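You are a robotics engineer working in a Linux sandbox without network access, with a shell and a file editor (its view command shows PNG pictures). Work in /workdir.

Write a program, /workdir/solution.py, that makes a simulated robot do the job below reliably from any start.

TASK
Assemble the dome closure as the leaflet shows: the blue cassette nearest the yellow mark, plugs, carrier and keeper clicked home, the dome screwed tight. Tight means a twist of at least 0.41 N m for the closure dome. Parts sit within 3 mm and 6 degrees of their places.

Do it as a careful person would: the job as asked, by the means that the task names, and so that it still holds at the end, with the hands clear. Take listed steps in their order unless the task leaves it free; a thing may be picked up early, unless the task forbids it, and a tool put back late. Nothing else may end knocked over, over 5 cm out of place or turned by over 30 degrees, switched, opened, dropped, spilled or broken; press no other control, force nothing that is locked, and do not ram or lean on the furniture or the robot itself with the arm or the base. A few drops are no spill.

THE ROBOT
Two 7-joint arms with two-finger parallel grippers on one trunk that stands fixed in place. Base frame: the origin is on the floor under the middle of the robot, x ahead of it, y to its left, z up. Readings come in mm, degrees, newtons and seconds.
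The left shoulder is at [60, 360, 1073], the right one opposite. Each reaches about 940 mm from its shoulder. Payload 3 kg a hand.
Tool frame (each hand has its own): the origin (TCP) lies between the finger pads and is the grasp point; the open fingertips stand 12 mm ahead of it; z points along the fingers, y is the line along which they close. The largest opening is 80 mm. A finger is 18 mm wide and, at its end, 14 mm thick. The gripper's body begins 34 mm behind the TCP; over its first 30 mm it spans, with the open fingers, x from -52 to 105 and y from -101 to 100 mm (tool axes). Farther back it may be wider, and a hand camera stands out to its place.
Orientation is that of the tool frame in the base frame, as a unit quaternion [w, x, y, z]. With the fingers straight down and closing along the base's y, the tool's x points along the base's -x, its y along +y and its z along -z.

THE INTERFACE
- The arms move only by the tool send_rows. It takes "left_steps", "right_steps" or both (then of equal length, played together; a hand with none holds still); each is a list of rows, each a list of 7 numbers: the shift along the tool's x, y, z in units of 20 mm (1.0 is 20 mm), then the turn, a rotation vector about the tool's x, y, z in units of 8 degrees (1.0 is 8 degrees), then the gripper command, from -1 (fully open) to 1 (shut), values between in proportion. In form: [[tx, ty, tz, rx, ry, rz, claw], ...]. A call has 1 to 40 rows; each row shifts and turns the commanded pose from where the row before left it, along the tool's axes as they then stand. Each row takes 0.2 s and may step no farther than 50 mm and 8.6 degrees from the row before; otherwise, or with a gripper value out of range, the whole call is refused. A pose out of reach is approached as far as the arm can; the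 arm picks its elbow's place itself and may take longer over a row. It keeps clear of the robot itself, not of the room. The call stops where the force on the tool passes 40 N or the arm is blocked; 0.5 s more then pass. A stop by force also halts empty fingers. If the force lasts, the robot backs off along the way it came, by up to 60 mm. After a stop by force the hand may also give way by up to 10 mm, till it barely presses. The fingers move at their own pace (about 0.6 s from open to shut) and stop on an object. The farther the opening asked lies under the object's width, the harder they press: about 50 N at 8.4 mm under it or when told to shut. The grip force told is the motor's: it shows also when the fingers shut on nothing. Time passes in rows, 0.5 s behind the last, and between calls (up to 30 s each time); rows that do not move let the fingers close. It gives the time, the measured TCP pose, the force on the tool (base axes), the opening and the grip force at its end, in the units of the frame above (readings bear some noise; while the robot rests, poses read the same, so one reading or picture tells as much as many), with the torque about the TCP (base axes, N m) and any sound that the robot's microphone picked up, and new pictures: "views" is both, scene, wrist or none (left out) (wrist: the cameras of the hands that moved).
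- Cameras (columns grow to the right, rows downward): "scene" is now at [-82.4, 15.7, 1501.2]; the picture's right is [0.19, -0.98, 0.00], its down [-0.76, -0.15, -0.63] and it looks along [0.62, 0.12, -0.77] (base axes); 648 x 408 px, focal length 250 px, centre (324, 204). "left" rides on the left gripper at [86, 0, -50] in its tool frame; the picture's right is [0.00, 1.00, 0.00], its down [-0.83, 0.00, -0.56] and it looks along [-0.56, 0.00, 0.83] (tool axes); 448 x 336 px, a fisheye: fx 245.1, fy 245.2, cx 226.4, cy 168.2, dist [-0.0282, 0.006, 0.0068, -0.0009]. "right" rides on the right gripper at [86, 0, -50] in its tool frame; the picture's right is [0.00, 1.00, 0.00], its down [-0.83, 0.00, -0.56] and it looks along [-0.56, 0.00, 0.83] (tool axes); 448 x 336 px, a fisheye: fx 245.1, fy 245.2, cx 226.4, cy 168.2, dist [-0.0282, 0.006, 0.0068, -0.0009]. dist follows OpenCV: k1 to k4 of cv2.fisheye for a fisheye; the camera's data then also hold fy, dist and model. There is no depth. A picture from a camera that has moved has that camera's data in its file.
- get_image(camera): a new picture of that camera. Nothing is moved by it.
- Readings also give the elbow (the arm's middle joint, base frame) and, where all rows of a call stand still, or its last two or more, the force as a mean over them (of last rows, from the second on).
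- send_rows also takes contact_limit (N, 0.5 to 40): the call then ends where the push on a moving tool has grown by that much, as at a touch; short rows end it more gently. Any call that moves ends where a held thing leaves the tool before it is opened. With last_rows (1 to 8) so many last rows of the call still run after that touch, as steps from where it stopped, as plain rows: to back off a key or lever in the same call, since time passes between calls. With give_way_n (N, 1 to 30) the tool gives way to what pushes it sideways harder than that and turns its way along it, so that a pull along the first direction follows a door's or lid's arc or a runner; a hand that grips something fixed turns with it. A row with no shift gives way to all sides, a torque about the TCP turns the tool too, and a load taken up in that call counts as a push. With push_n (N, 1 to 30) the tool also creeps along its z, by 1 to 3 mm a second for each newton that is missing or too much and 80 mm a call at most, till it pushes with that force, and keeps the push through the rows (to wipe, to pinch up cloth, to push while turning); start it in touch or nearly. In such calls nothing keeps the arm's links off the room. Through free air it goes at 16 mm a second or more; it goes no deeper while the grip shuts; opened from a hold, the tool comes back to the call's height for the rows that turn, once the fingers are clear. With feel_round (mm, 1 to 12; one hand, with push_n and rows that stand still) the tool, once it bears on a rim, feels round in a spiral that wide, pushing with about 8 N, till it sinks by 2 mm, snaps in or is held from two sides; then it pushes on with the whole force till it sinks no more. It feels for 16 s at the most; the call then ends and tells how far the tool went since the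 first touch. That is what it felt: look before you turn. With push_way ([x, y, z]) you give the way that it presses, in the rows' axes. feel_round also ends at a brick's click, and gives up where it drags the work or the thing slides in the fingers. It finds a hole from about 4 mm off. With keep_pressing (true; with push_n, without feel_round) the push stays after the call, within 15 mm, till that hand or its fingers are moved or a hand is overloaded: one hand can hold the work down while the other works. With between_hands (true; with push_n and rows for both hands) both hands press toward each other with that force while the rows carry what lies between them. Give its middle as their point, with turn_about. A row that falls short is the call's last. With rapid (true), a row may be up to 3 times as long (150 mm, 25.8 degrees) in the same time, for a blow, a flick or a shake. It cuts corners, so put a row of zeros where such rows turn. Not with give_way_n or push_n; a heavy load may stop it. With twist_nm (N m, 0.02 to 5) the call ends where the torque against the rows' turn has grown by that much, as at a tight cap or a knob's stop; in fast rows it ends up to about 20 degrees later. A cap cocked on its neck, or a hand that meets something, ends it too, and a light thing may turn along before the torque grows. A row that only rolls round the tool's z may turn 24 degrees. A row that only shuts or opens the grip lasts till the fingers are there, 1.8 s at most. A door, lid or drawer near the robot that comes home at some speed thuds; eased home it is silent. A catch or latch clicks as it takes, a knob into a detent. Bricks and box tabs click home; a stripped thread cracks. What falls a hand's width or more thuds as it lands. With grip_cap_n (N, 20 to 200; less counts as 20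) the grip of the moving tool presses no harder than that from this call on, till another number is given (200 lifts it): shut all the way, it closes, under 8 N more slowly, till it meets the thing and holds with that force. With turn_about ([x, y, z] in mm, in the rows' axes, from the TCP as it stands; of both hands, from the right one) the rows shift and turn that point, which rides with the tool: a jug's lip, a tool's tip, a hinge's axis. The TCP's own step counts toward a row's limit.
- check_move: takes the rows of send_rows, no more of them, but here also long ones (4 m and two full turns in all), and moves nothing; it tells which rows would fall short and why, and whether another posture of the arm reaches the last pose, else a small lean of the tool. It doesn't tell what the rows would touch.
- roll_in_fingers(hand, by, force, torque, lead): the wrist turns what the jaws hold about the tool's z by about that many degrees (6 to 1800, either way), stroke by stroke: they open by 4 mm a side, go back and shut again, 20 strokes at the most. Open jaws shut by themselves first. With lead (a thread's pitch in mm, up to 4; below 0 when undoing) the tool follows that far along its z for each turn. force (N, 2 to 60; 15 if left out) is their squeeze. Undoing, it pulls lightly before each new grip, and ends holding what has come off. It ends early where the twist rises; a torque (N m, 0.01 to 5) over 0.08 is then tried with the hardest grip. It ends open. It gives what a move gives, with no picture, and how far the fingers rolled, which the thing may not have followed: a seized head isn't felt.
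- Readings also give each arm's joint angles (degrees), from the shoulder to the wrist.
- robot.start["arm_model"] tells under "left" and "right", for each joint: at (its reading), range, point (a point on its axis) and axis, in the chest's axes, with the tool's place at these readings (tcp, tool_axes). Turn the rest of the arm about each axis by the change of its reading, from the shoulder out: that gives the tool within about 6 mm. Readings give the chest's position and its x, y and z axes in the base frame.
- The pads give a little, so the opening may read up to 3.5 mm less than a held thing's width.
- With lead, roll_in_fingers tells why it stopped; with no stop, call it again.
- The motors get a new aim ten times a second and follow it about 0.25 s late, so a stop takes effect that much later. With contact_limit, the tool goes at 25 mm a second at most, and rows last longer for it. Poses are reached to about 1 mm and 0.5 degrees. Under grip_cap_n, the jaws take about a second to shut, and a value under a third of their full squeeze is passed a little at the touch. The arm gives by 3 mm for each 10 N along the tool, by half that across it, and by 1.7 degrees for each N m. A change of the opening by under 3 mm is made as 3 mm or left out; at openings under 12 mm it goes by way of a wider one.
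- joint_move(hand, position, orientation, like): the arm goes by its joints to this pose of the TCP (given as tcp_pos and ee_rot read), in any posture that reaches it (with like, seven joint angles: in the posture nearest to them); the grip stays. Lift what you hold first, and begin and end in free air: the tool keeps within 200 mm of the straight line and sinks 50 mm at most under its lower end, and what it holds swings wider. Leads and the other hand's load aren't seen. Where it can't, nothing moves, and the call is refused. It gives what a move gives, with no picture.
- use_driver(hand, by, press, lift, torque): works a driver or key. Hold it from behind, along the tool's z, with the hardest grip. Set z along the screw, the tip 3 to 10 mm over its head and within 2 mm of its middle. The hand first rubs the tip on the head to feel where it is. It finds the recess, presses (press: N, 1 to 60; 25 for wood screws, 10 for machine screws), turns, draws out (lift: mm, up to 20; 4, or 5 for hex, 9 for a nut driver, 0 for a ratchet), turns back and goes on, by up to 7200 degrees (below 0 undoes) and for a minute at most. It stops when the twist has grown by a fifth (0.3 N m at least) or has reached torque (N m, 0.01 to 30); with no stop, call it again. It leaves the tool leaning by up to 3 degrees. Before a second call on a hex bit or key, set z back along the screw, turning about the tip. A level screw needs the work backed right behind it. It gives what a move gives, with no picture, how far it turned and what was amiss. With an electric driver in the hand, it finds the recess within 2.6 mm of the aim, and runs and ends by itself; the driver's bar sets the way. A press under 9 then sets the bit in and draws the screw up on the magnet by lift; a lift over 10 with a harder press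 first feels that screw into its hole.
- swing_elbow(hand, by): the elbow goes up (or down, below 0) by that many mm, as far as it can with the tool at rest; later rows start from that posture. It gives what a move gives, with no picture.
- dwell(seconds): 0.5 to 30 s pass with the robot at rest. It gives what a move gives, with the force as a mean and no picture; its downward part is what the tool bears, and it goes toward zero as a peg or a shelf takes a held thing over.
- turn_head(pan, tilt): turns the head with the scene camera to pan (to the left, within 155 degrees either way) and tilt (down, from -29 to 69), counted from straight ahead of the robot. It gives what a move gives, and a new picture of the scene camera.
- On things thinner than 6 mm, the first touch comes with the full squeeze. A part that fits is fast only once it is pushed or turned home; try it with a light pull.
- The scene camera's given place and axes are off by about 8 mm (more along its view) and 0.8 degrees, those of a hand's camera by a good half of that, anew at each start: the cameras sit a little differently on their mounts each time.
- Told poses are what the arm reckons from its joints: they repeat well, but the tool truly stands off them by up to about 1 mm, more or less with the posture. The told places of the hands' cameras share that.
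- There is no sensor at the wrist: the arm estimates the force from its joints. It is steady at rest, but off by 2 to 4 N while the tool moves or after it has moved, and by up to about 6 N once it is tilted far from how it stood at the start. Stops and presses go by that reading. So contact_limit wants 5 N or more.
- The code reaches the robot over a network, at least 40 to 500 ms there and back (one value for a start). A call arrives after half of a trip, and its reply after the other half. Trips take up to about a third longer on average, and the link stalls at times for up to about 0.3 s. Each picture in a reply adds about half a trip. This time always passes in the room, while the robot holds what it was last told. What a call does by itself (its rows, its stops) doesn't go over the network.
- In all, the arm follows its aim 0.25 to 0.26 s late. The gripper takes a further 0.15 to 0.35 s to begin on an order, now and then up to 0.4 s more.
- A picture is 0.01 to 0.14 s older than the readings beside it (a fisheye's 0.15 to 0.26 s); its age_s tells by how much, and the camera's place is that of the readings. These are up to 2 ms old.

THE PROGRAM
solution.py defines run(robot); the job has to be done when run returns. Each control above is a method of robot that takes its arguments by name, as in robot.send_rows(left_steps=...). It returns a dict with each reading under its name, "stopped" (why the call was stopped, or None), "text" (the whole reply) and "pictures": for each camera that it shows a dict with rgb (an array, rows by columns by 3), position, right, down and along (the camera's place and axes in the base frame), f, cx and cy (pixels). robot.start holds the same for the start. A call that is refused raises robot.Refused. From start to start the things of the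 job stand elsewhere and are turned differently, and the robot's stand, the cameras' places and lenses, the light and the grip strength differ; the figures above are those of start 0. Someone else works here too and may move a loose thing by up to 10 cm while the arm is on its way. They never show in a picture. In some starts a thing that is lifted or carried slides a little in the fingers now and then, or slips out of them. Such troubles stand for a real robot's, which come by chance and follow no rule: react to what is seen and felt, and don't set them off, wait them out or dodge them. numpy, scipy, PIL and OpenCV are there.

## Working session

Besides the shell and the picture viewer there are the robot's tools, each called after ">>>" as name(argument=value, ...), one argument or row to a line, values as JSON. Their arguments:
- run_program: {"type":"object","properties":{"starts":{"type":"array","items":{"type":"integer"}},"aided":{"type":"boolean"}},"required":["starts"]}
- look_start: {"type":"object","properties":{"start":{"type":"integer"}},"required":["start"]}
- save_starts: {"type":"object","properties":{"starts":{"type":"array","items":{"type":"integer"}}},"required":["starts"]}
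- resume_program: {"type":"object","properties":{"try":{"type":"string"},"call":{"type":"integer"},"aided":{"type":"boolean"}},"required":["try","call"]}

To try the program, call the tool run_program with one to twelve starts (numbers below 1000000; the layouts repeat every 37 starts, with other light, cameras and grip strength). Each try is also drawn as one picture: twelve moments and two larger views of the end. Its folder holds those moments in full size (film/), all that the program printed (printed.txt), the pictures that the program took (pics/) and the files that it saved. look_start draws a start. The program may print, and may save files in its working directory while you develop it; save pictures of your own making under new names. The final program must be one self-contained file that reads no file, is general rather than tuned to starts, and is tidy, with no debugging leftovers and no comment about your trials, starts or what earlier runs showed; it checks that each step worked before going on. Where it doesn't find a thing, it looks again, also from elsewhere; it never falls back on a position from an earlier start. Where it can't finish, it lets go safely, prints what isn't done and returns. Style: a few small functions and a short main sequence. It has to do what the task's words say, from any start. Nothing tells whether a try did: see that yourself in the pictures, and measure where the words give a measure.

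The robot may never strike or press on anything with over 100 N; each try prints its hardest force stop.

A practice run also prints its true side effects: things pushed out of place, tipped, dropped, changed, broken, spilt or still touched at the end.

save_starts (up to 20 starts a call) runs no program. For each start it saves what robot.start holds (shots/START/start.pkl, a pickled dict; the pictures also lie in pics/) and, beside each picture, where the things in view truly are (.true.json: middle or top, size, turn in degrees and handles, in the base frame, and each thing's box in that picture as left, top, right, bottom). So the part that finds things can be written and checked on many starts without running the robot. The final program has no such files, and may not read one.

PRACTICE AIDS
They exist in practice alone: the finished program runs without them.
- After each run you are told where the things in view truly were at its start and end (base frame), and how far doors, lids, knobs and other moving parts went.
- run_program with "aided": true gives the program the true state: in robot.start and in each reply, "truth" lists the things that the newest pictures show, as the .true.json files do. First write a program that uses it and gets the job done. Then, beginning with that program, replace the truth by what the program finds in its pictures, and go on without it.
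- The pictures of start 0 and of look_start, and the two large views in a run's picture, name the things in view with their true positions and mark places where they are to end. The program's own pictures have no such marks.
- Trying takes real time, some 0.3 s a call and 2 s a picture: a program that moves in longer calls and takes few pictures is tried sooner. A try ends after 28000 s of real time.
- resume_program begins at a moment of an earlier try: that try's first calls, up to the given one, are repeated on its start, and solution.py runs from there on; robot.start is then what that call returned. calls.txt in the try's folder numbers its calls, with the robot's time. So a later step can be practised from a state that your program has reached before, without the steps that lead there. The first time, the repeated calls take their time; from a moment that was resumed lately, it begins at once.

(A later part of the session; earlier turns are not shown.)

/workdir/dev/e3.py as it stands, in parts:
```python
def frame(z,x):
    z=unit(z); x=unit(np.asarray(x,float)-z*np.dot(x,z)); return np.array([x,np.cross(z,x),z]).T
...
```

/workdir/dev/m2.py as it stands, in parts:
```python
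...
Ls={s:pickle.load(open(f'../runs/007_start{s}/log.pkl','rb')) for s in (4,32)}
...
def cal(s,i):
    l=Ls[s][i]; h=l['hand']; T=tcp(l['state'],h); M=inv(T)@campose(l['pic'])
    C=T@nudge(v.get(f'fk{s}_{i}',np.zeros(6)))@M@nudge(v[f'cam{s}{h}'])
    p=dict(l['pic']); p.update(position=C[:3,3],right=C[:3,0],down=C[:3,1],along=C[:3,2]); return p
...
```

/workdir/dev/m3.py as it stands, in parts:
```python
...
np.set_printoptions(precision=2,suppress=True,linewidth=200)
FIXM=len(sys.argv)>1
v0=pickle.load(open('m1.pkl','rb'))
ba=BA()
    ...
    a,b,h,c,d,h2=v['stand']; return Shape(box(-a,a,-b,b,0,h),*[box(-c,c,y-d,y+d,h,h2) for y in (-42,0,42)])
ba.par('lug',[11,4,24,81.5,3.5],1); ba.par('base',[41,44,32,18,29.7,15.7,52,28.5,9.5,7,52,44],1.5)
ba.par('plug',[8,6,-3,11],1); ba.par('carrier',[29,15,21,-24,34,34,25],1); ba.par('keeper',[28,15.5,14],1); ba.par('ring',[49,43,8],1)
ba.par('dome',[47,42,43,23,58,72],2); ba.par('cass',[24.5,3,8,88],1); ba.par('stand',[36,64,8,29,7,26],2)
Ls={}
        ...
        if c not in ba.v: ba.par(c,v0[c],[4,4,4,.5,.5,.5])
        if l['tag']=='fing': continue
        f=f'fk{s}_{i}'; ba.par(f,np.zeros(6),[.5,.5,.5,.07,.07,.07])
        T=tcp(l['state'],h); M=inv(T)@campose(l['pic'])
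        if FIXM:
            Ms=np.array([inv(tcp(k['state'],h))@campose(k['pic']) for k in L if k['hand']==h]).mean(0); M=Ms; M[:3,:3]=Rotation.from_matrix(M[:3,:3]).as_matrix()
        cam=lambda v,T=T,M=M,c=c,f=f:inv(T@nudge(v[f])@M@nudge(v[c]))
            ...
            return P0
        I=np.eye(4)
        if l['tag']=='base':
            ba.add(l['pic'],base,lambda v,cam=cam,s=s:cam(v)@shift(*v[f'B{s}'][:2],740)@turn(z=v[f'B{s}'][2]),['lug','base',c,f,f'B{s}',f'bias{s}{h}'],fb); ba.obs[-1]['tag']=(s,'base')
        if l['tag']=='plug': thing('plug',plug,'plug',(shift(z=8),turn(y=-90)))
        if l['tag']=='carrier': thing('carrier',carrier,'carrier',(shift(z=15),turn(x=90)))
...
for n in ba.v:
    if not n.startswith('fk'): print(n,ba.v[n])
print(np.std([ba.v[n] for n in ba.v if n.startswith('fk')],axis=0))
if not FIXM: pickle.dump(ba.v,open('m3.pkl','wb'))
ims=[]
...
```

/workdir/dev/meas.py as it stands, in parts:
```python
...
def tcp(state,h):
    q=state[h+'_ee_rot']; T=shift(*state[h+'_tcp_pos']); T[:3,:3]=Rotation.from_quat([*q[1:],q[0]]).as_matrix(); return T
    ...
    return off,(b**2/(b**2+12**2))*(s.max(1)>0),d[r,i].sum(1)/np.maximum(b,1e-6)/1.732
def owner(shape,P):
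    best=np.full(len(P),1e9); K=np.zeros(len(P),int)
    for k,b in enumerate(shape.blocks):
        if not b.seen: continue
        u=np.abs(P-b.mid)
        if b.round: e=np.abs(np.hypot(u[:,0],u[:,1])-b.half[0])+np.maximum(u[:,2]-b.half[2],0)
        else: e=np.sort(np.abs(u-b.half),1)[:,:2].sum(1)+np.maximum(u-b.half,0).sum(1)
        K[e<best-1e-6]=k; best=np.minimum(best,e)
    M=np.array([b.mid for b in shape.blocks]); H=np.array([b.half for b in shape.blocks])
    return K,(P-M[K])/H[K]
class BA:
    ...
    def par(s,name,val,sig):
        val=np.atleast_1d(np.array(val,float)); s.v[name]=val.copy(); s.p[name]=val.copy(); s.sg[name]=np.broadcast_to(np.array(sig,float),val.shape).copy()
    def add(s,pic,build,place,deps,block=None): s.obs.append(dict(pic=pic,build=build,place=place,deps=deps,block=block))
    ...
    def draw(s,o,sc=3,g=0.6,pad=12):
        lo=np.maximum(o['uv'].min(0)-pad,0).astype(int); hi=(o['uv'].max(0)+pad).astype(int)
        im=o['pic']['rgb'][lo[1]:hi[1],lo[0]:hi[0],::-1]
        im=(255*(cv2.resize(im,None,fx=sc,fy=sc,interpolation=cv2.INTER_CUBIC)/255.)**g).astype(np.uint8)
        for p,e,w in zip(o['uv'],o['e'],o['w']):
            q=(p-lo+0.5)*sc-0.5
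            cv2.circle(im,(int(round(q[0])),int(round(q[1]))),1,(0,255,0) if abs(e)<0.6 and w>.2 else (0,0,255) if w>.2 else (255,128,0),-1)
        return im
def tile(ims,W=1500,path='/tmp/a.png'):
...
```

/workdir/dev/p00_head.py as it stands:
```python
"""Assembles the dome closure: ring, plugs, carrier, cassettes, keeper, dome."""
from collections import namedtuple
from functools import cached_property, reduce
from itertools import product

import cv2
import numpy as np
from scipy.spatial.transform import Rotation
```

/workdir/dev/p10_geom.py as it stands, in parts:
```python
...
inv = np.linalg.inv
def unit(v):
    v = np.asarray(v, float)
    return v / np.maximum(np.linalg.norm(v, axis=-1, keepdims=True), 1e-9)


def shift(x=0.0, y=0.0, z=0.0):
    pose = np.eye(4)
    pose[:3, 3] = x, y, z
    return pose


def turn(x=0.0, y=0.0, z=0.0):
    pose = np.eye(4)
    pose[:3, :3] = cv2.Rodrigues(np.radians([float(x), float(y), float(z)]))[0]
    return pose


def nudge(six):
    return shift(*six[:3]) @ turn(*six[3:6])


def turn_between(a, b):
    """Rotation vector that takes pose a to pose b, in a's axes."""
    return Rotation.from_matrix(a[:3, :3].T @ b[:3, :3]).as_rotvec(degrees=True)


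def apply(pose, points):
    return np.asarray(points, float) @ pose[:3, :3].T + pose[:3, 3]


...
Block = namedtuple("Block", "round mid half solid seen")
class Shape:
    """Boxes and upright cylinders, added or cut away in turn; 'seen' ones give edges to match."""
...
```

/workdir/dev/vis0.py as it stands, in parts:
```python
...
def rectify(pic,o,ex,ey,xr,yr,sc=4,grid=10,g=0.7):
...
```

View /tmp/a.png

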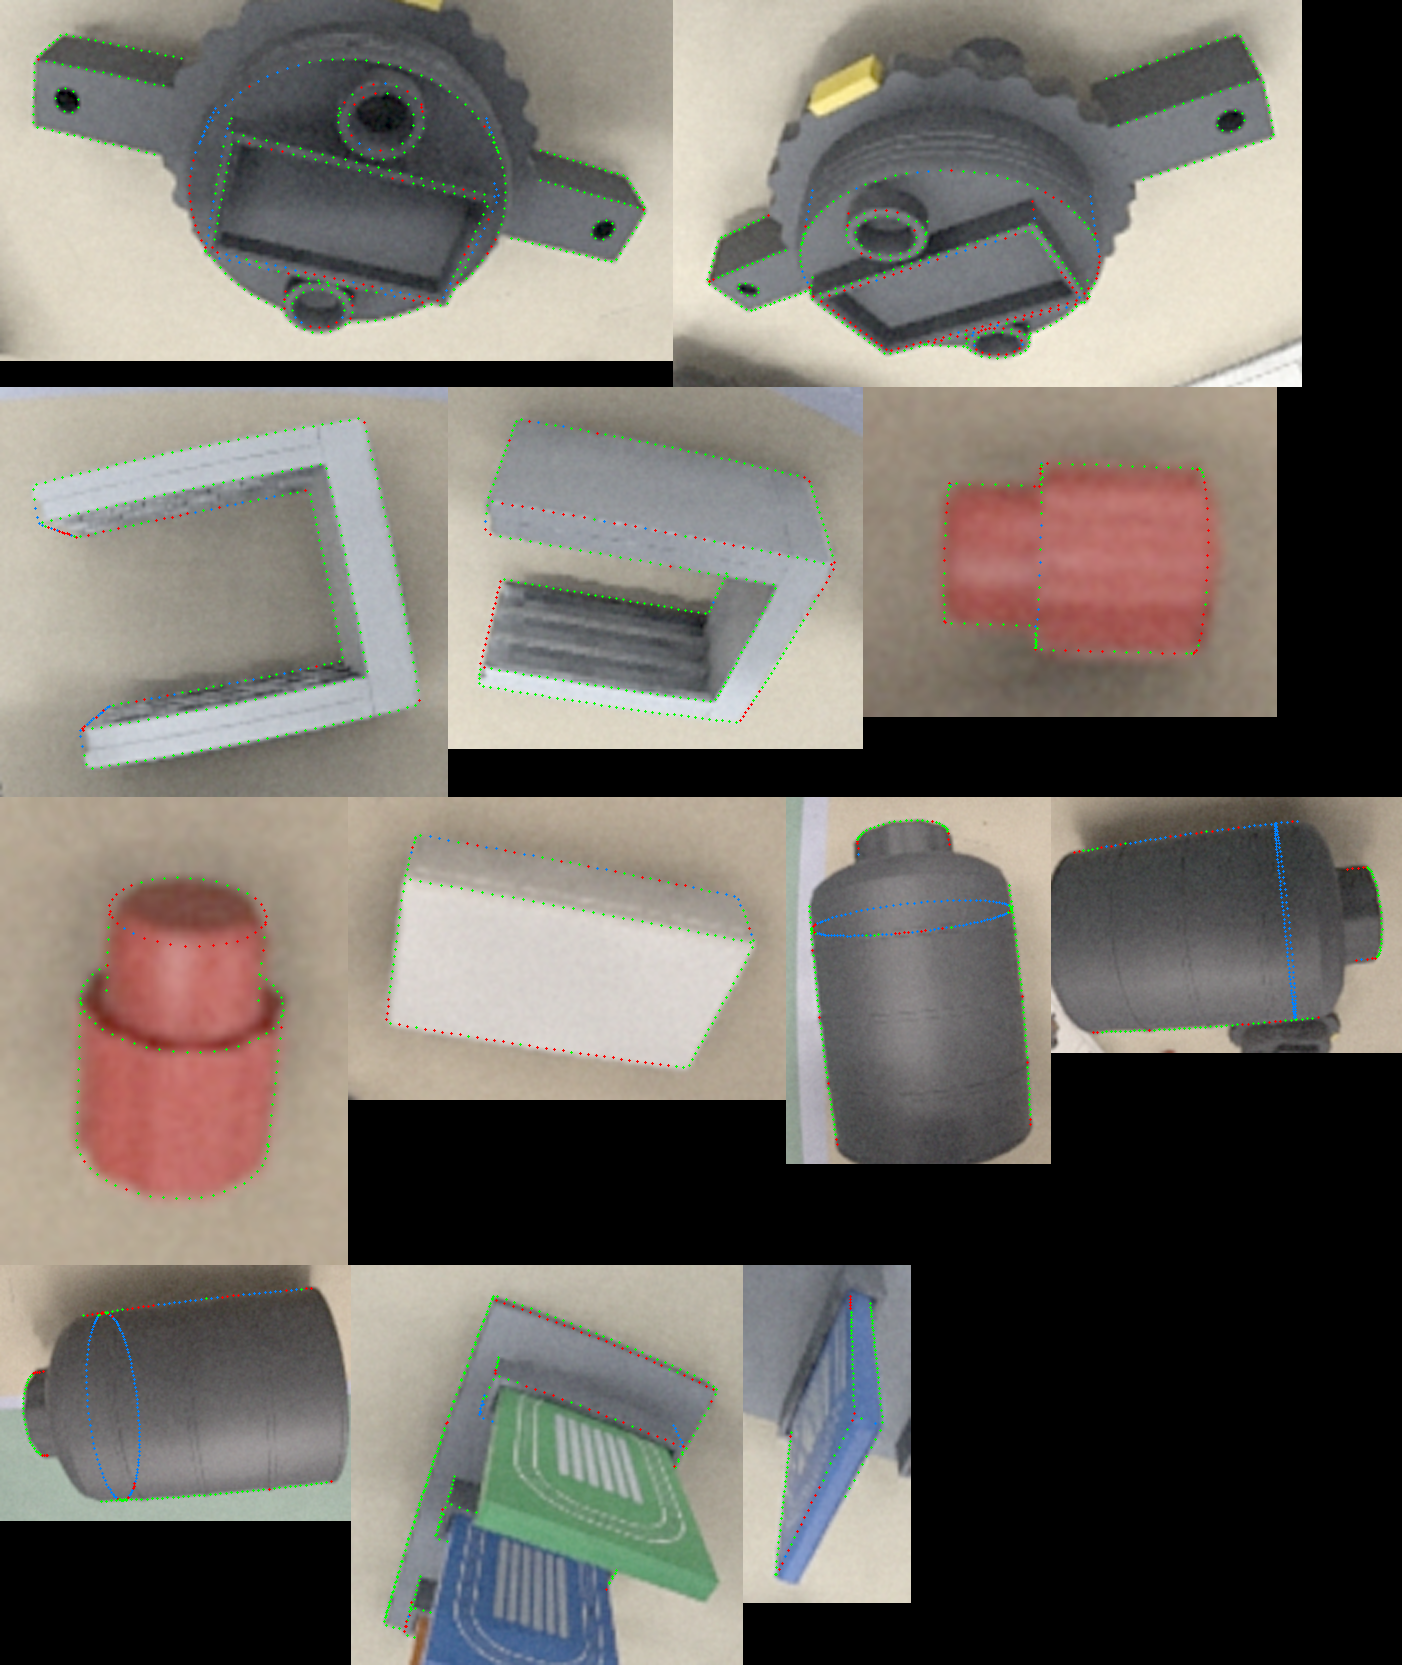

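```bash
cd /workdir/dev; cat > m4.py <<'E'
from m2 import *
import m2
m2.v=pickle.load(open('m3.pkl','rb'))
ims=[]
for s,i,w in [(4,1,50),(4,2,20),(32,24,20)]:
    l=Ls[s][i]; T=tcp(l['state'],l['hand'])
    ims.append(vis0.rectify(cal(s,i),apply(T,[9,w/2,0]),T[:3,1],T[:3,2],(-12,36),(-40,18),10,grid=5,g=0.55))
tile(ims,1560)
E
python3 m4.py
```

```text
[ 86.24  -0.16 -50.8 ] [0.21 0.27 0.2 ]
[ 85.83  -0.44 -50.37] [0.55 0.48 0.25]
```

View /tmp/a.png

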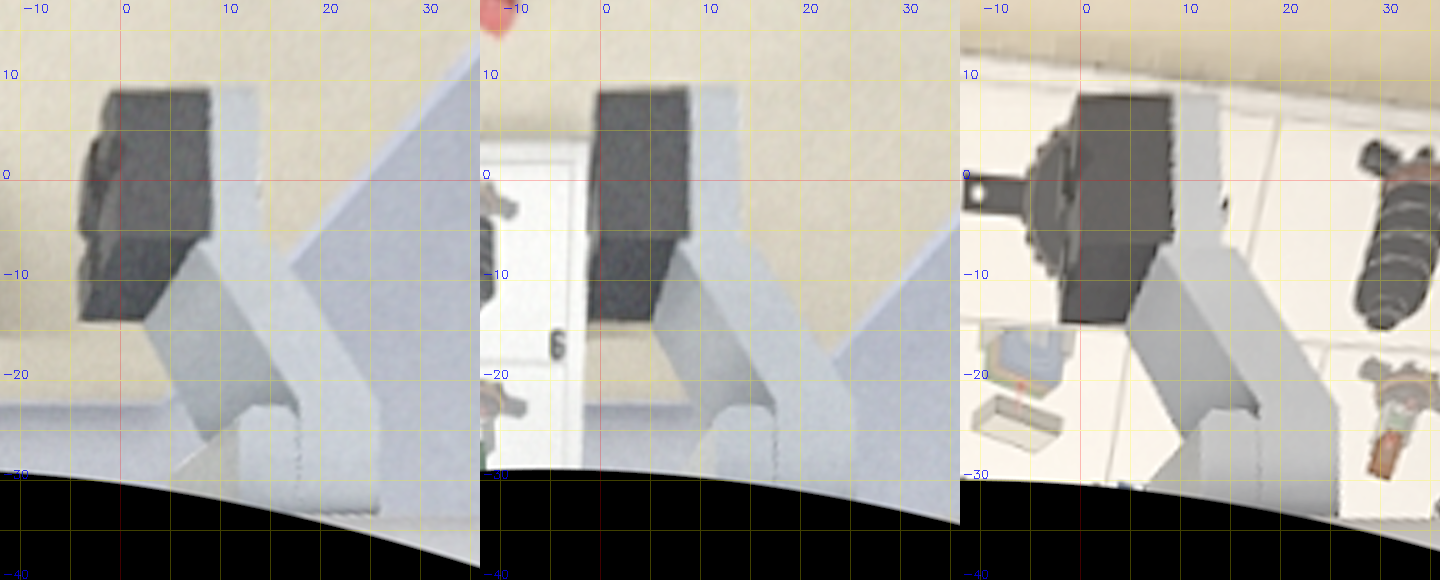

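```bash
cd /workdir/dev; python3 - <<'E'
s=open('meas.py').read()
s=s.replace("def owner(shape,P):\n","""class Wire:
    def __init__(s,segs): s.blocks=[Block(False,(a+b)/2,(b-a)/2,True,True) for a,b in segs]; s.t=np.linspace(-1,1,10)
    def outline(s,eye): return np.array([b.mid+t*b.half for b in s.blocks for t in s.t]),np.array([unit(b.half) for b in s.blocks for t in s.t])
    def crossed(s,P,r,d): return np.zeros(len(P),bool)
def owner(shape,P):
    if isinstance(shape,Wire):
        M=np.repeat([b.mid for b in shape.blocks],10,0); H=np.repeat([b.half for b in shape.blocks],10,0); t=np.tile(shape.t,len(shape.blocks))
        i=np.linalg.norm(P[:,None]-(M+t[:,None]*H),axis=2).argmin(1); return i//10,np.repeat(t[i,None],3,1)
""")
open('meas.py','w').write(s)
s=open('m3.py').read()
s=s.replace("FIXM=len(sys.argv)>1","FIXM=True").replace("if not FIXM: pickle","pickle")
s=s.replace("ba.par('lug',[11,4,24,81.5,3.5],1); ba.par('base',[41,44,32,18,29.7,15.7,52,28.5,9.5,7,52,44],1.5)","ba.par('lug',[11,4,24,82,4],[1,1,1,1,1]); ba.par('base',[40,44.5,32,18,30,16,52,29,9.2,7,52,44],[1,1,1,1,1,1,.02,1,1,1,1,1])")
s=s.replace("[28,15.5,14],1)","[28,15.5,14],[1,1,.02])").replace("[49,43,8],1)","[49,43,8],[1,1,.02])").replace("[24.5,3,8,88],1)","[24.5,3,8,88],[1,1,1,.02])").replace("[29,15,21,-24,34,34,25],1)","[29,15,21,-24,34,34,25],[1,.02,1,1,1,1,1])")
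s=s.replace("[47,42,43,23,58,72],2)","[47,42,43,22,58,72],[1,.01,.5,1,1,1])")
s=s.replace("Ls={}","""Ls={}
SEG=np.array([[9,1,9.5,9,8,9.5],[9,9,-4.5,9,9,8.5],[-9,1,-5.5,-9,7,-5.5],[7,8.5,-5.5,-7,8.5,-5.5],[9,9.5,-8,10,16,-19.5],[9,14,8,9,14,-4],[9,15,-8,10,25,-20],[-9,9.5,-8,-10,15,-17]],float)
ba.par('seg',SEG.ravel(),.7)
def wire(w):
    def f(v):
        S=v['seg'].reshape(-1,2,3)+[0,w/2,0]; return Wire([*S,*(S*[1,-1,1])])
    return f
""")
s=s.replace("        if l['tag']=='fing': continue\n","")
s=s.replace("        I=np.eye(4)\n","""        I=np.eye(4)
        if l['tag']=='fing' or (l['tag']=='base' and i%2):
            ba.add(l['pic'],wire(l['state'][h+'_width'] if l['tag']=='fing' else 80),lambda v,M=M,c=c:inv(M@nudge(v[c])),['seg',c]); ba.obs[-1]['tag']=(s,'fing')
""")
s=s.replace("M=Ms; M[:3,:3]=Rotation.from_matrix(M[:3,:3]).as_matrix()","M=shift(86,0,-50.6); M[:3,:3]=Rotation.from_matrix(np.array([[0,-.827,-.562],[1,0,0],[0,-.562,.827]])).as_matrix()")
s=s.replace("    if not n.startswith('fk'): print(n,ba.v[n])","    if not n.startswith('fk') and '_' not in n and n!='seg' and 'bias' not in n: print(n,ba.v[n],ba.sd[n] if 'cam' in n else '')\nprint(ba.v['seg'].reshape(-1,6))\nfor s in (4,32):\n  for h in ('left','right'): print(s,h,np.mean([(tcp(l['state'],h)[:3,:3]@ba.v[f'fk{s}_{i}'][:3]) for i,l in enumerate(Ls[s]) if l['hand']==h and l['tag']!='fing'],0))")
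s=s[:s.index("ims=[]")]+"tile([ba.draw(o,2.5,pad=8) for o in [o for o in ba.obs if o['tag'][1]=='fing'][:5]])\n"
open('m5.py','w').write(s)
E
time python3 m5.py
```

```text
lug [10.96  4.01 23.53 82.17  3.87] 
base [39.92 44.3  32.24 18.21 30.55 16.52 52.   29.02  9.22  7.16 51.24 44.  ] 
plug [ 7.86  5.87 -3.21 10.08] 
carrier [ 29.02  15.    21.09 -24.48  33.63  34.    25.  ] 
keeper [27.64 15.3  14.  ] 
ring [49.01 42.89  8.  ] 
dome [46.98 42.   43.72 21.86 58.   71.98] 
cass [24.37  2.93  8.   87.99] 
stand [35.86 63.82  8.53 28.16  6.45 26.94] 
B4 [ 499.51  -15.95 -106.  ] 
cam4left [ 3.64  0.28 -1.37  0.03 -0.09 -0.32] [0.1  0.1  0.1  0.04 0.04 0.03]
cam4right [-4.89 -1.78  6.26 -0.   -0.02  0.08] [0.1  0.1  0.1  0.05 0.04 0.03]
B32 [469.13  46.04  14.44] 
cam32left [ 1.41 -0.84 -5.71  0.07 -0.07  0.51] [0.1  0.1  0.1  0.04 0.04 0.03]
cam32right [-2.71 -1.3  -2.38 -0.78 -0.18 -0.03] [0.1  0.11 0.1  0.04 0.04 0.03]
[[  8.59   1.01   9.23   8.69   8.01   9.28]
 [  8.79   9.48  -4.5    8.55   9.47   8.49]
 [ -8.93   1.    -5.83  -9.05   6.99  -5.91]
 [  7.     8.13  -6.32  -7.     8.12  -6.31]
 [  8.84   9.2   -8.18   9.8   15.78 -19.65]
 [  8.74  14.31   8.     8.73  14.47  -3.99]
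 [  9.22  16.03  -7.35   9.74  24.23 -20.49]
 [ -9.46   9.18  -8.14 -10.39  14.56 -17.22]]
4 left [0.18 0.02 0.18]
4 right [-0.06 -0.03  0.01]
32 left [-0.04 -0.22  0.02]
32 right [0.11 0.1  0.01]
[0.23 0.19 0.22 0.01 0.01 0.01]
real	0m41.647s
user	1m8.517s
sys	0m0.908s
```

View /tmp/a.png

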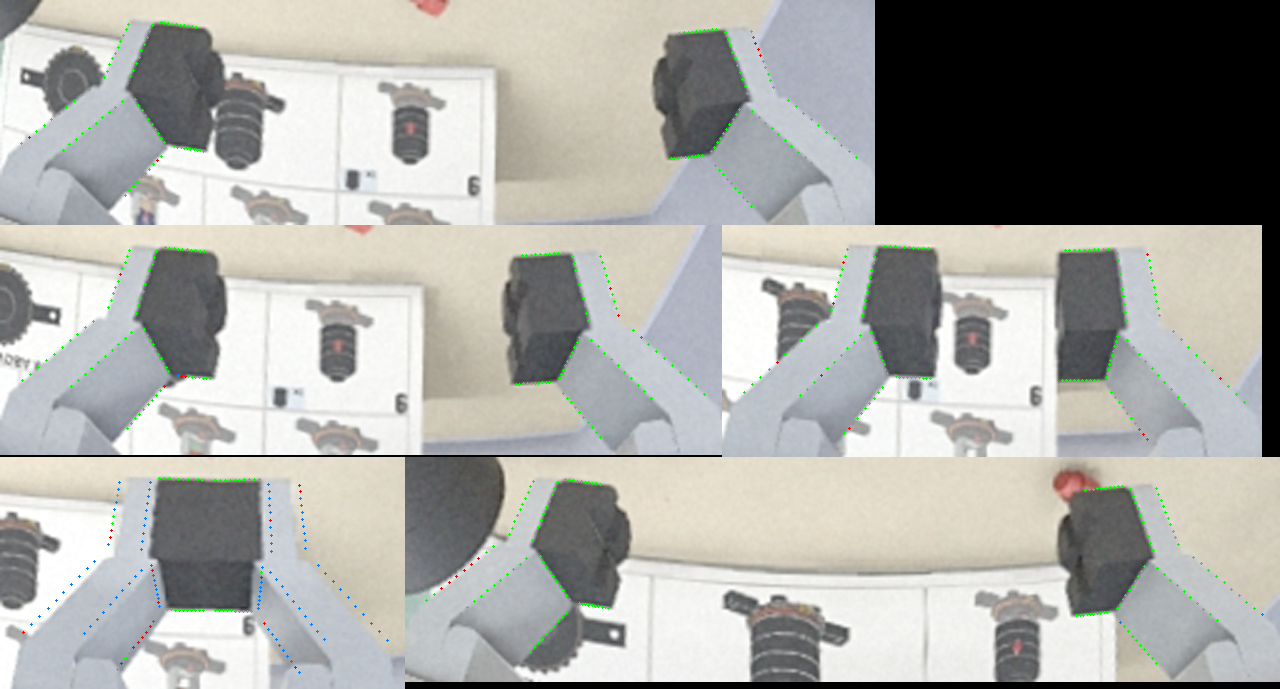

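```bash
cd /workdir/dev
cat > p20_parts.py <<'E'


# ---------------------------------------------------------------- the parts
# Each part's frame has its origin under its middle and stands as the part is assembled.
# The base's lugs lie along its x; its yellow mark is on the -y side.

BASE = Shape(
    cyl(45, 0, 16, seen=False), cyl(53, 16, 23.6, seen=False), cyl(42, 23.6, 42, seen=False),
    box(-57, 57, -11, 11, 4, 23.6, seen=False), box(-93, 93, -11, 11, 4, 23.6),
    cyl(3.9, 4, 23.6, x=82.1, solid=False), cyl(3.9, 4, 23.6, x=-82.1, solid=False),
    cyl(40, 42, 44.3), box(-32.2, 32.2, -18.2, 18.2, 44.3, 52), box(-30.5, 30.5, -16.5, 16.5, 44.3, 52, solid=False),
    *(cyl(r, 44.3, 51.2, y=y, solid=r > 8) for y in (-29, 29) for r in (9.2, 7.2)))
RING = Shape(cyl(49, 0, 8), cyl(42.9, 0, 8, solid=False))
PLUG = Shape(cyl(5.9, 0, 7.8), cyl(7.9, 7.8, 21.1))
CARRIER = Shape(box(-29, 29, -15, 15, 0, 67.6), box(-21.1, 21.1, -15, 15, 9.5, 67.6, solid=False))
CASSETTE = Shape(box(-24.4, 24.4, -3, 3, 0, 79.5))
KEEPER = Shape(box(-27.9, 27.9, -15.4, 15.4, 0, 13.4))
DOME = Shape(cyl(47, 0, 116), cyl(43.7, 0, 112, solid=False), cyl(47, 116, 118, seen=False),
             cyl(41, 118, 125, seen=False), cyl(31, 125, 130, seen=False), cyl(21.9, 130, 144))
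STAND = Shape(box(-36, 36, -64, 64, 0, 8), *(box(-28.2, 28.2, y - 6.5, y + 6.5, 8, 26) for y in (-42, 0, 42)))
LEAFLET = Shape(*(box(-210, 210, y - 97, 97, y * 1.37, (y + 24) * 1.37 + 3) for y in range(0, 192, 24)))

# The edges of one finger that its hand's camera sees, from the face of its pad.
FINGER_EDGES = np.array([
    [8.59, 1.01, 9.23, 8.69, 8.01, 9.28], [8.79, 9.48, -4.5, 8.55, 9.47, 8.49],
    [-8.93, 1.0, -5.83, -9.05, 6.99, -5.91], [7.0, 8.13, -6.32, -7.0, 8.12, -6.31],
    [8.84, 9.2, -8.18, 9.8, 15.78, -19.65], [8.74, 14.31, 8.0, 8.73, 14.47, -3.99],
    [9.22, 16.03, -7.35, 9.74, 24.23, -20.49], [-9.46, 9.18, -8.14, -10.39, 14.56, -17.22]]).reshape(-1, 2, 3)
CAMERA_MOUNT = shift(86, 0, -50.6) @ turn(y=-34.2) @ turn(z=90)


class Fingers(Shape):
    """A hand's fingers and body, in its tool frame."""

    def __init__(self, opening):
        self.gap = opening / 2
        steps = ((0, 15.5, -7, 10.5), (7, 22, -16, -7), (11, 27, -36, -16))
        super().__init__(box(-22, 22, -103, 103, -110, -33),
                         *(box(-10, 10, s * (self.gap + a - 0.5), s * (self.gap + b), z0, z1)
                           for s in (-1, 1) for a, b, z0, z1 in steps))

    def outline(self, eye):
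        ends = FINGER_EDGES + [0, self.gap, 0]
        a, b = np.concatenate([ends, ends * [1, -1, 1]]).transpose(1, 0, 2)
        t = np.linspace(0, 1, 10)[:, None, None]
        return (a + t * (b - a)).reshape(-1, 3), np.tile(unit(b - a), (10, 1))
E
cat > p30_vision.py <<'E'


# ---------------------------------------------------------------- measuring poses in pictures

Fit = namedtuple("Fit", "pose quality count")


class View:
    """A picture with its camera's pose, and the things (shape, pose) that may hide others in it."""

    def __init__(self, picture, pose, blockers=()):
        self.lens, self.pose, self.blockers = picture, pose, list(blockers)
        self.eye = pose[:3, 3]
        self.rgb = cv2.GaussianBlur(picture["rgb"].astype(np.float32), (0, 0), 0.7)

    def project(self, points):
        lens, c = self.lens, (points - self.eye) @ self.pose[:3, :3]
        if "dist" in lens:
            r = np.hypot(c[..., 0], c[..., 1])
            angle = np.arctan2(r, c[..., 2])
            scale = angle * np.polyval([*lens["dist"][::-1], 1], np.minimum(angle, 1.5) ** 2) / np.maximum(r, 1e-9)
        else:
            scale = 1 / np.maximum(c[..., 2], 1e-3)
        return c[..., :2] * scale[..., None] * [lens["f"], lens.get("fy", lens["f"])] + [lens["cx"], lens["cy"]]

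    def shows(self, pixels):
        size = np.array(self.rgb.shape[1::-1])
        inside = (np.abs(pixels - size / 2) < size / 2 - 4).all(-1)
        return inside & (np.linalg.norm(pixels - size / 2, axis=-1) < 240) if "dist" in self.lens else inside

    def colours(self, pixels):
        p = np.clip(pixels, -1e4, 1e4).astype(np.float32)
        return cv2.remap(self.rgb, p[..., 0], p[..., 1], cv2.INTER_CUBIC, borderMode=cv2.BORDER_REPLICATE)

    def hidden(self, points, blockers):
        ways, reach = unit(self.eye - points), np.linalg.norm(self.eye - points, axis=1)
        result = np.zeros(len(points), bool)
        for shape, pose in blockers:
            result |= shape.crossed(apply(inv(pose), points), ways @ pose[:3, :3], reach)
        return result

    def edges(self, shape, pose):
        """The shape's visible edge points (in its frame), their pixels and the edges' normals there."""
        points, ways = shape.outline(apply(inv(pose), self.eye))
        pixels = self.project(apply(pose, points))
        along = self.project(apply(pose, points + 0.1 * ways)) - pixels
        keep = self.shows(pixels)
        if not isinstance(shape, Fingers):
            keep[keep] = ~self.hidden(apply(pose, points[keep]), [(shape, pose), *self.blockers])
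        return points[keep], pixels[keep], unit(along[keep])[:, ::-1] * [-1, 1]

    def contrast(self, pixels, normals, span):
        """Colour change per pixel along each normal, at half-pixel offsets within the span."""
        offsets = np.arange(-2 * span - 1, 2 * span + 2) / 2
        line = pixels[:, None] + offsets[:, None] * normals[:, None]
        side = normals[:, None, ::-1] * [1, -1]
        profile = sum(self.colours(line + k * side) for k in (-1, 0, 1)) / 3
        return offsets[1:-1], np.linalg.norm(profile[:, 2:] - profile[:, :-2], axis=2)


def nearest_edges(offsets, contrast, reach):
    """For each profile, the offset of the likeliest edge and a weight for its strength."""
    before, at, after = contrast[:, :-2], contrast[:, 1:-1], contrast[:, 2:]
    score = at / (at + 15) * ((at > before) & (at >= after)) * np.exp(-0.5 * (offsets[1:-1] / reach) ** 2)
    pick = np.arange(len(score)), score.argmax(1)
    a, b, c = before[pick], at[pick], after[pick]
    fine = np.clip(0.25 * (a - c) / np.minimum(a - 2 * b + c, -1e-6), -0.25, 0.25)
    return offsets[1:-1][pick[1]] + fine, b ** 2 / (b ** 2 + 10 ** 2) * (score[pick] > 0)


def linearise(sights, place, x, span):
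    """Contrast profiles across the model's edges, and how each edge moves with the six freedoms."""
    profiles, slopes = [], []
    for view, shape in sights:
        points, pixels, normals = view.edges(shape, place(x))
        if len(points):
            offsets, contrast = view.contrast(pixels, normals, span)
            moved = [view.project(apply(place(x + 0.01 * d), points)) for d in np.eye(6)]
            profiles.append(contrast)
            slopes.append(((np.array(moved) - pixels) * normals).sum(-1).T / 0.01)
    return (offsets, np.vstack(profiles), np.vstack(slopes)) if profiles else None


def best_guess(offsets, contrast, slopes, slack):
    """Of many random displacements, the one that lays the most model edges on picture edges."""
    peaks = cv2.dilate(contrast, np.ones((1, 5))) <= contrast
    score = cv2.GaussianBlur((peaks * contrast / (contrast + 15)).astype(np.float32), (11, 1), 2.2) * 5.5
    rng, best = np.random.default_rng(0), np.zeros(6)
    for spread in (1.0, 0.25):
        tries = best + rng.normal(size=(2500, 6)) * slack * spread * np.linspace(0, 1.3, 2500)[:, None] ** 0.5
        column = np.clip(np.rint((tries @ slopes.T - offsets[0]) * 2).astype(int), 0, len(offsets) - 1)
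        total = score[np.arange(len(score)), column].mean(1) - 0.004 * ((tries / slack) ** 2).sum(1)
        best = tries[total.argmax()]
    return best


def refine(sights, pose, frame, slack, search=16):
    """Fits a pose to the edges in the sights (view, shape); slack is its doubt along and about frame's axes."""
    slack, rest, x = np.array(slack, float), inv(frame) @ pose, np.zeros(6)

    def place(x):
        return frame @ nudge(x) @ rest

    model = linearise(sights, place, x, search) if search else None
    if model:
        x = best_guess(*model, slack)
    for reach in (2.0, 1.3, 0.9, 0.9):
        model = linearise(sights, place, x, 5)
        if not model:
            return Fit(pose, 0.0, 0)
        found, strength = nearest_edges(*model[:2], reach)
        slopes, step = model[2], np.zeros(6)
        for _ in range(5):
            weight = strength / (1 + ((slopes @ step - found) / (0.6 * reach)) ** 2) ** 2 / reach ** 2
            normal = slopes.T @ (slopes * weight[:, None]) + np.diag(slack ** -2)
            step = np.linalg.solve(normal, slopes.T @ (weight * found) - x / slack ** 2)
        x = x + step
    agree = np.abs(slopes @ step - found) < 0.8
    return Fit(place(x), float(np.mean(strength * agree)), len(found))
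E
cat > t1.py <<'E'
import pickle,time
for f in ('p00_head','p10_geom','p20_parts','p30_vision'): exec(open(f'/workdir/dev/{f}.py').read())
np.set_printoptions(precision=2,suppress=True,linewidth=200)
print(CAMERA_MOUNT)
v=pickle.load(open('m3.pkl','rb'))
for s in (4,32):
    L=pickle.load(open(f'../runs/007_start{s}/log.pkl','rb'))
    for h in ('left','right'):
        ls=[l for l in L if l['hand']==h and l['tag']=='fing'][:3]
        print(s,h,'BA  ',v[f'cam{s}{h}'])
        for sub in (ls,ls[::2],ls[:1]):
            t=time.time()
            f=refine([(View(l['pic'],CAMERA_MOUNT),Fingers(l['state'][h+'_width'])) for l in sub],np.eye(4),CAMERA_MOUNT,[4,4,4,.4,.4,.4],30)
            D=inv(CAMERA_MOUNT)@inv(f.pose)@CAMERA_MOUNT
            print('      ',len(sub),np.r_[D[:3,3],turn_between(np.eye(4),D)],round(f.quality,2),f.count,round(time.time()-t,2))
E
python3 t1.py
```

```text
[[  0.    -0.83  -0.56  86.  ]
 [  1.     0.     0.     0.  ]
 [  0.    -0.56   0.83 -50.6 ]
 [  0.     0.     0.     1.  ]]
4 left BA   [ 3.64  0.28 -1.37  0.03 -0.09 -0.32]
       3 [ 3.68  0.13 -1.1  -0.11 -0.11 -0.32] 0.89 480 0.09
       2 [ 3.77  0.19 -1.07 -0.09 -0.14 -0.29] 0.89 320 0.04
       1 [ 3.45  0.28 -1.06 -0.05 -0.02 -0.35] 0.91 160 0.02
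4 right BA   [-4.89 -1.78  6.26 -0.   -0.02  0.08]
       3 [-4.62 -1.68  6.4  -0.   -0.13  0.17] 0.84 479 0.05
       2 [-4.62 -1.63  6.42  0.02 -0.13  0.16] 0.85 319 0.04
       1 [-2.93 -3.41  2.82  0.2   0.   -0.11] 0.46 160 0.02
32 left BA   [ 1.41 -0.84 -5.71  0.07 -0.07  0.51]
       3 [ 1.3  -0.82 -5.45  0.02 -0.03  0.47] 0.88 480 0.06
       2 [ 1.31 -0.89 -5.33 -0.05 -0.06  0.45] 0.88 320 0.04
       1 [ 0.7  -0.72 -5.38  0.05  0.18  0.33] 0.88 160 0.02
32 right BA   [-2.71 -1.3  -2.38 -0.78 -0.18 -0.03]
       3 [-2.53 -0.94 -2.31 -0.62 -0.26 -0.  ] 0.9 480 0.06
       2 [-2.53 -0.8  -2.4  -0.53 -0.26 -0.02] 0.89 320 0.04
       1 [-2.95 -0.62 -2.43 -0.44 -0.1  -0.11] 0.9 160 0.02
```

```bash
cd /workdir; ls; ls dev; cat dev/p00_head.py dev/p10_geom.py
```

```text
dev
pics
runs
shots
solution.py
start0
tab.py
e1.py
e2.py
e3.py
e4.py
kin0.py
lib0.py
m1.pkl
m1.py
m2.py
m3.pkl
m3.py
m4.py
m5.py
meas.py
p00_head.py
p10_geom.py
p20_parts.py
p30_vision.py
sheet.py
t1.py
vis0.py
"""Assembles the dome closure: ring, plugs, carrier, cassettes, keeper, dome."""
from collections import namedtuple
from functools import cached_property, reduce
from itertools import product

import cv2
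import numpy as np
from scipy.spatial.transform import Rotation


# ---------------------------------------------------------------- geometry
# Lengths are in mm, angles in degrees; a pose is a 4 x 4 matrix.

TABLE = 740.0
UP = np.array([0.0, 0.0, 1.0])
inv = np.linalg.inv


def unit(v):
    v = np.asarray(v, float)
    return v / np.maximum(np.linalg.norm(v, axis=-1, keepdims=True), 1e-9)


def shift(x=0.0, y=0.0, z=0.0):
    pose = np.eye(4)
    pose[:3, 3] = x, y, z
    return pose


def turn(x=0.0, y=0.0, z=0.0):
    pose = np.eye(4)
    pose[:3, :3] = cv2.Rodrigues(np.radians([float(x), float(y), float(z)]))[0]
    return pose


def nudge(six):
    return shift(*six[:3]) @ turn(*six[3:6])


def turn_between(a, b):
    """Rotation vector that takes pose a to pose b, in a's axes."""
    return Rotation.from_matrix(a[:3, :3].T @ b[:3, :3]).as_rotvec(degrees=True)


def apply(pose, points):
    return np.asarray(points, float) @ pose[:3, :3].T + pose[:3, 3]


def box(x0, x1, y0, y1, z0, z1, solid=True, seen=True):
    low, high = np.array([x0, y0, z0], float), np.array([x1, y1, z1], float)
    return Block(False, (low + high) / 2, np.abs(high - low) / 2, solid, seen)


def cyl(r, z0, z1, x=0.0, y=0.0, solid=True, seen=True):
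    return Block(True, np.array([x, y, (z0 + z1) / 2]), np.array([r, r, (z1 - z0) / 2]), solid, seen)


Block = namedtuple("Block", "round mid half solid seen")


class Shape:
    """Boxes and upright cylinders, added or cut away in turn; 'seen' ones give edges to match."""

    def __init__(self, *blocks):
        self.blocks = blocks
        low = np.min([b.mid - b.half for b in blocks], axis=0)
        high = np.max([b.mid + b.half for b in blocks], axis=0)
        self.mid, self.half = (low + high) / 2, (high - low) / 2
        self.step = float(np.clip(self.half.max() / 18, 1.0, 2.5))

    def distance(self, points):
        result = np.full(points.shape[:-1], 1e6)
        for b in self.blocks:
            d = np.abs(points - b.mid)
            if b.round:
                parts = [np.hypot(d[..., 0], d[..., 1]) - b.half[0], d[..., 2] - b.half[2]]
            else:
                parts = [d[..., i] - b.half[i] for i in range(3)]
            d = np.sqrt(sum(np.maximum(p, 0) ** 2 for p in parts)) + np.minimum(reduce(np.maximum, parts), 0)
            result = np.minimum(result, d) if b.solid else np.maximum(result, -d)
        return result

    def _spread(self, length):
        n = max(int(length / self.step), 1)
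        return (np.arange(n) + 0.5) / n * 2 - 1

    @cached_property
    def creases(self):
        """Points on the sharp outer edges, and the edges' directions there."""
        points, ways = [], []
        for b in (b for b in self.blocks if b.seen):
            if b.round:
                for end, a in product((-1, 1), np.pi * self._spread(2 * np.pi * b.half[0])):
                    points.append(b.mid + b.half * [np.cos(a), np.sin(a), end])
                    ways.append([-np.sin(a), np.cos(a), 0])
                continue
            for axis, s, t in product(range(3), (-1, 1), (-1, 1)):
                for u in self._spread(2 * b.half[axis]):
                    points.append(b.mid + b.half * np.roll([u, s, t], axis))
                    ways.append(np.eye(3)[axis])
        points, ways = np.array(points), np.array(ways)
        a = unit(np.cross(ways, UP) + np.abs(ways[:, 2:]) * [1, 0, 0])
        b = np.cross(ways, a)
        filled = sum(self.distance(points + 0.2 * (s * a + t * b)) < 0 for s, t in product((-1, 1), repeat=2))
        return points[filled == 1], ways[filled == 1]

    def outline(self, eye):
        """The creases, and the cylinders' flanks as seen from the eye."""
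        points, ways = map(list, self.creases)
        for b in (b for b in self.blocks if b.round and b.solid and b.seen):
            d = eye[:2] - b.mid[:2]
            if np.hypot(*d) > 1.05 * b.half[0]:
                for side, u in product((-1, 1), self._spread(2 * b.half[2])):
                    a = np.arctan2(d[1], d[0]) + side * np.arccos(b.half[0] / np.hypot(*d))
                    points.append(b.mid + b.half * [np.cos(a), np.sin(a), u])
                    ways.append(UP)
        return np.array(points), np.array(ways)

    def crossed(self, starts, ways, reach):
        """Whether each ray passes through the shape within its reach."""
        ways = np.where(np.abs(ways) < 1e-9, 1e-9, ways)
        a, b = (self.mid - self.half - starts) / ways, (self.mid + self.half - starts) / ways
        enter = np.maximum(np.minimum(a, b).max(1), 0)
        leave = np.minimum(np.maximum(a, b).min(1), reach)
        hit = enter < leave
        depth = enter[hit, None] + (leave - enter)[hit, None] * np.linspace(0.02, 1, 40) ** 1.6
        hit[hit] = (self.distance(starts[hit, None] + depth[..., None] * ways[hit, None]) < -0.12).any(1)
        return hit
```

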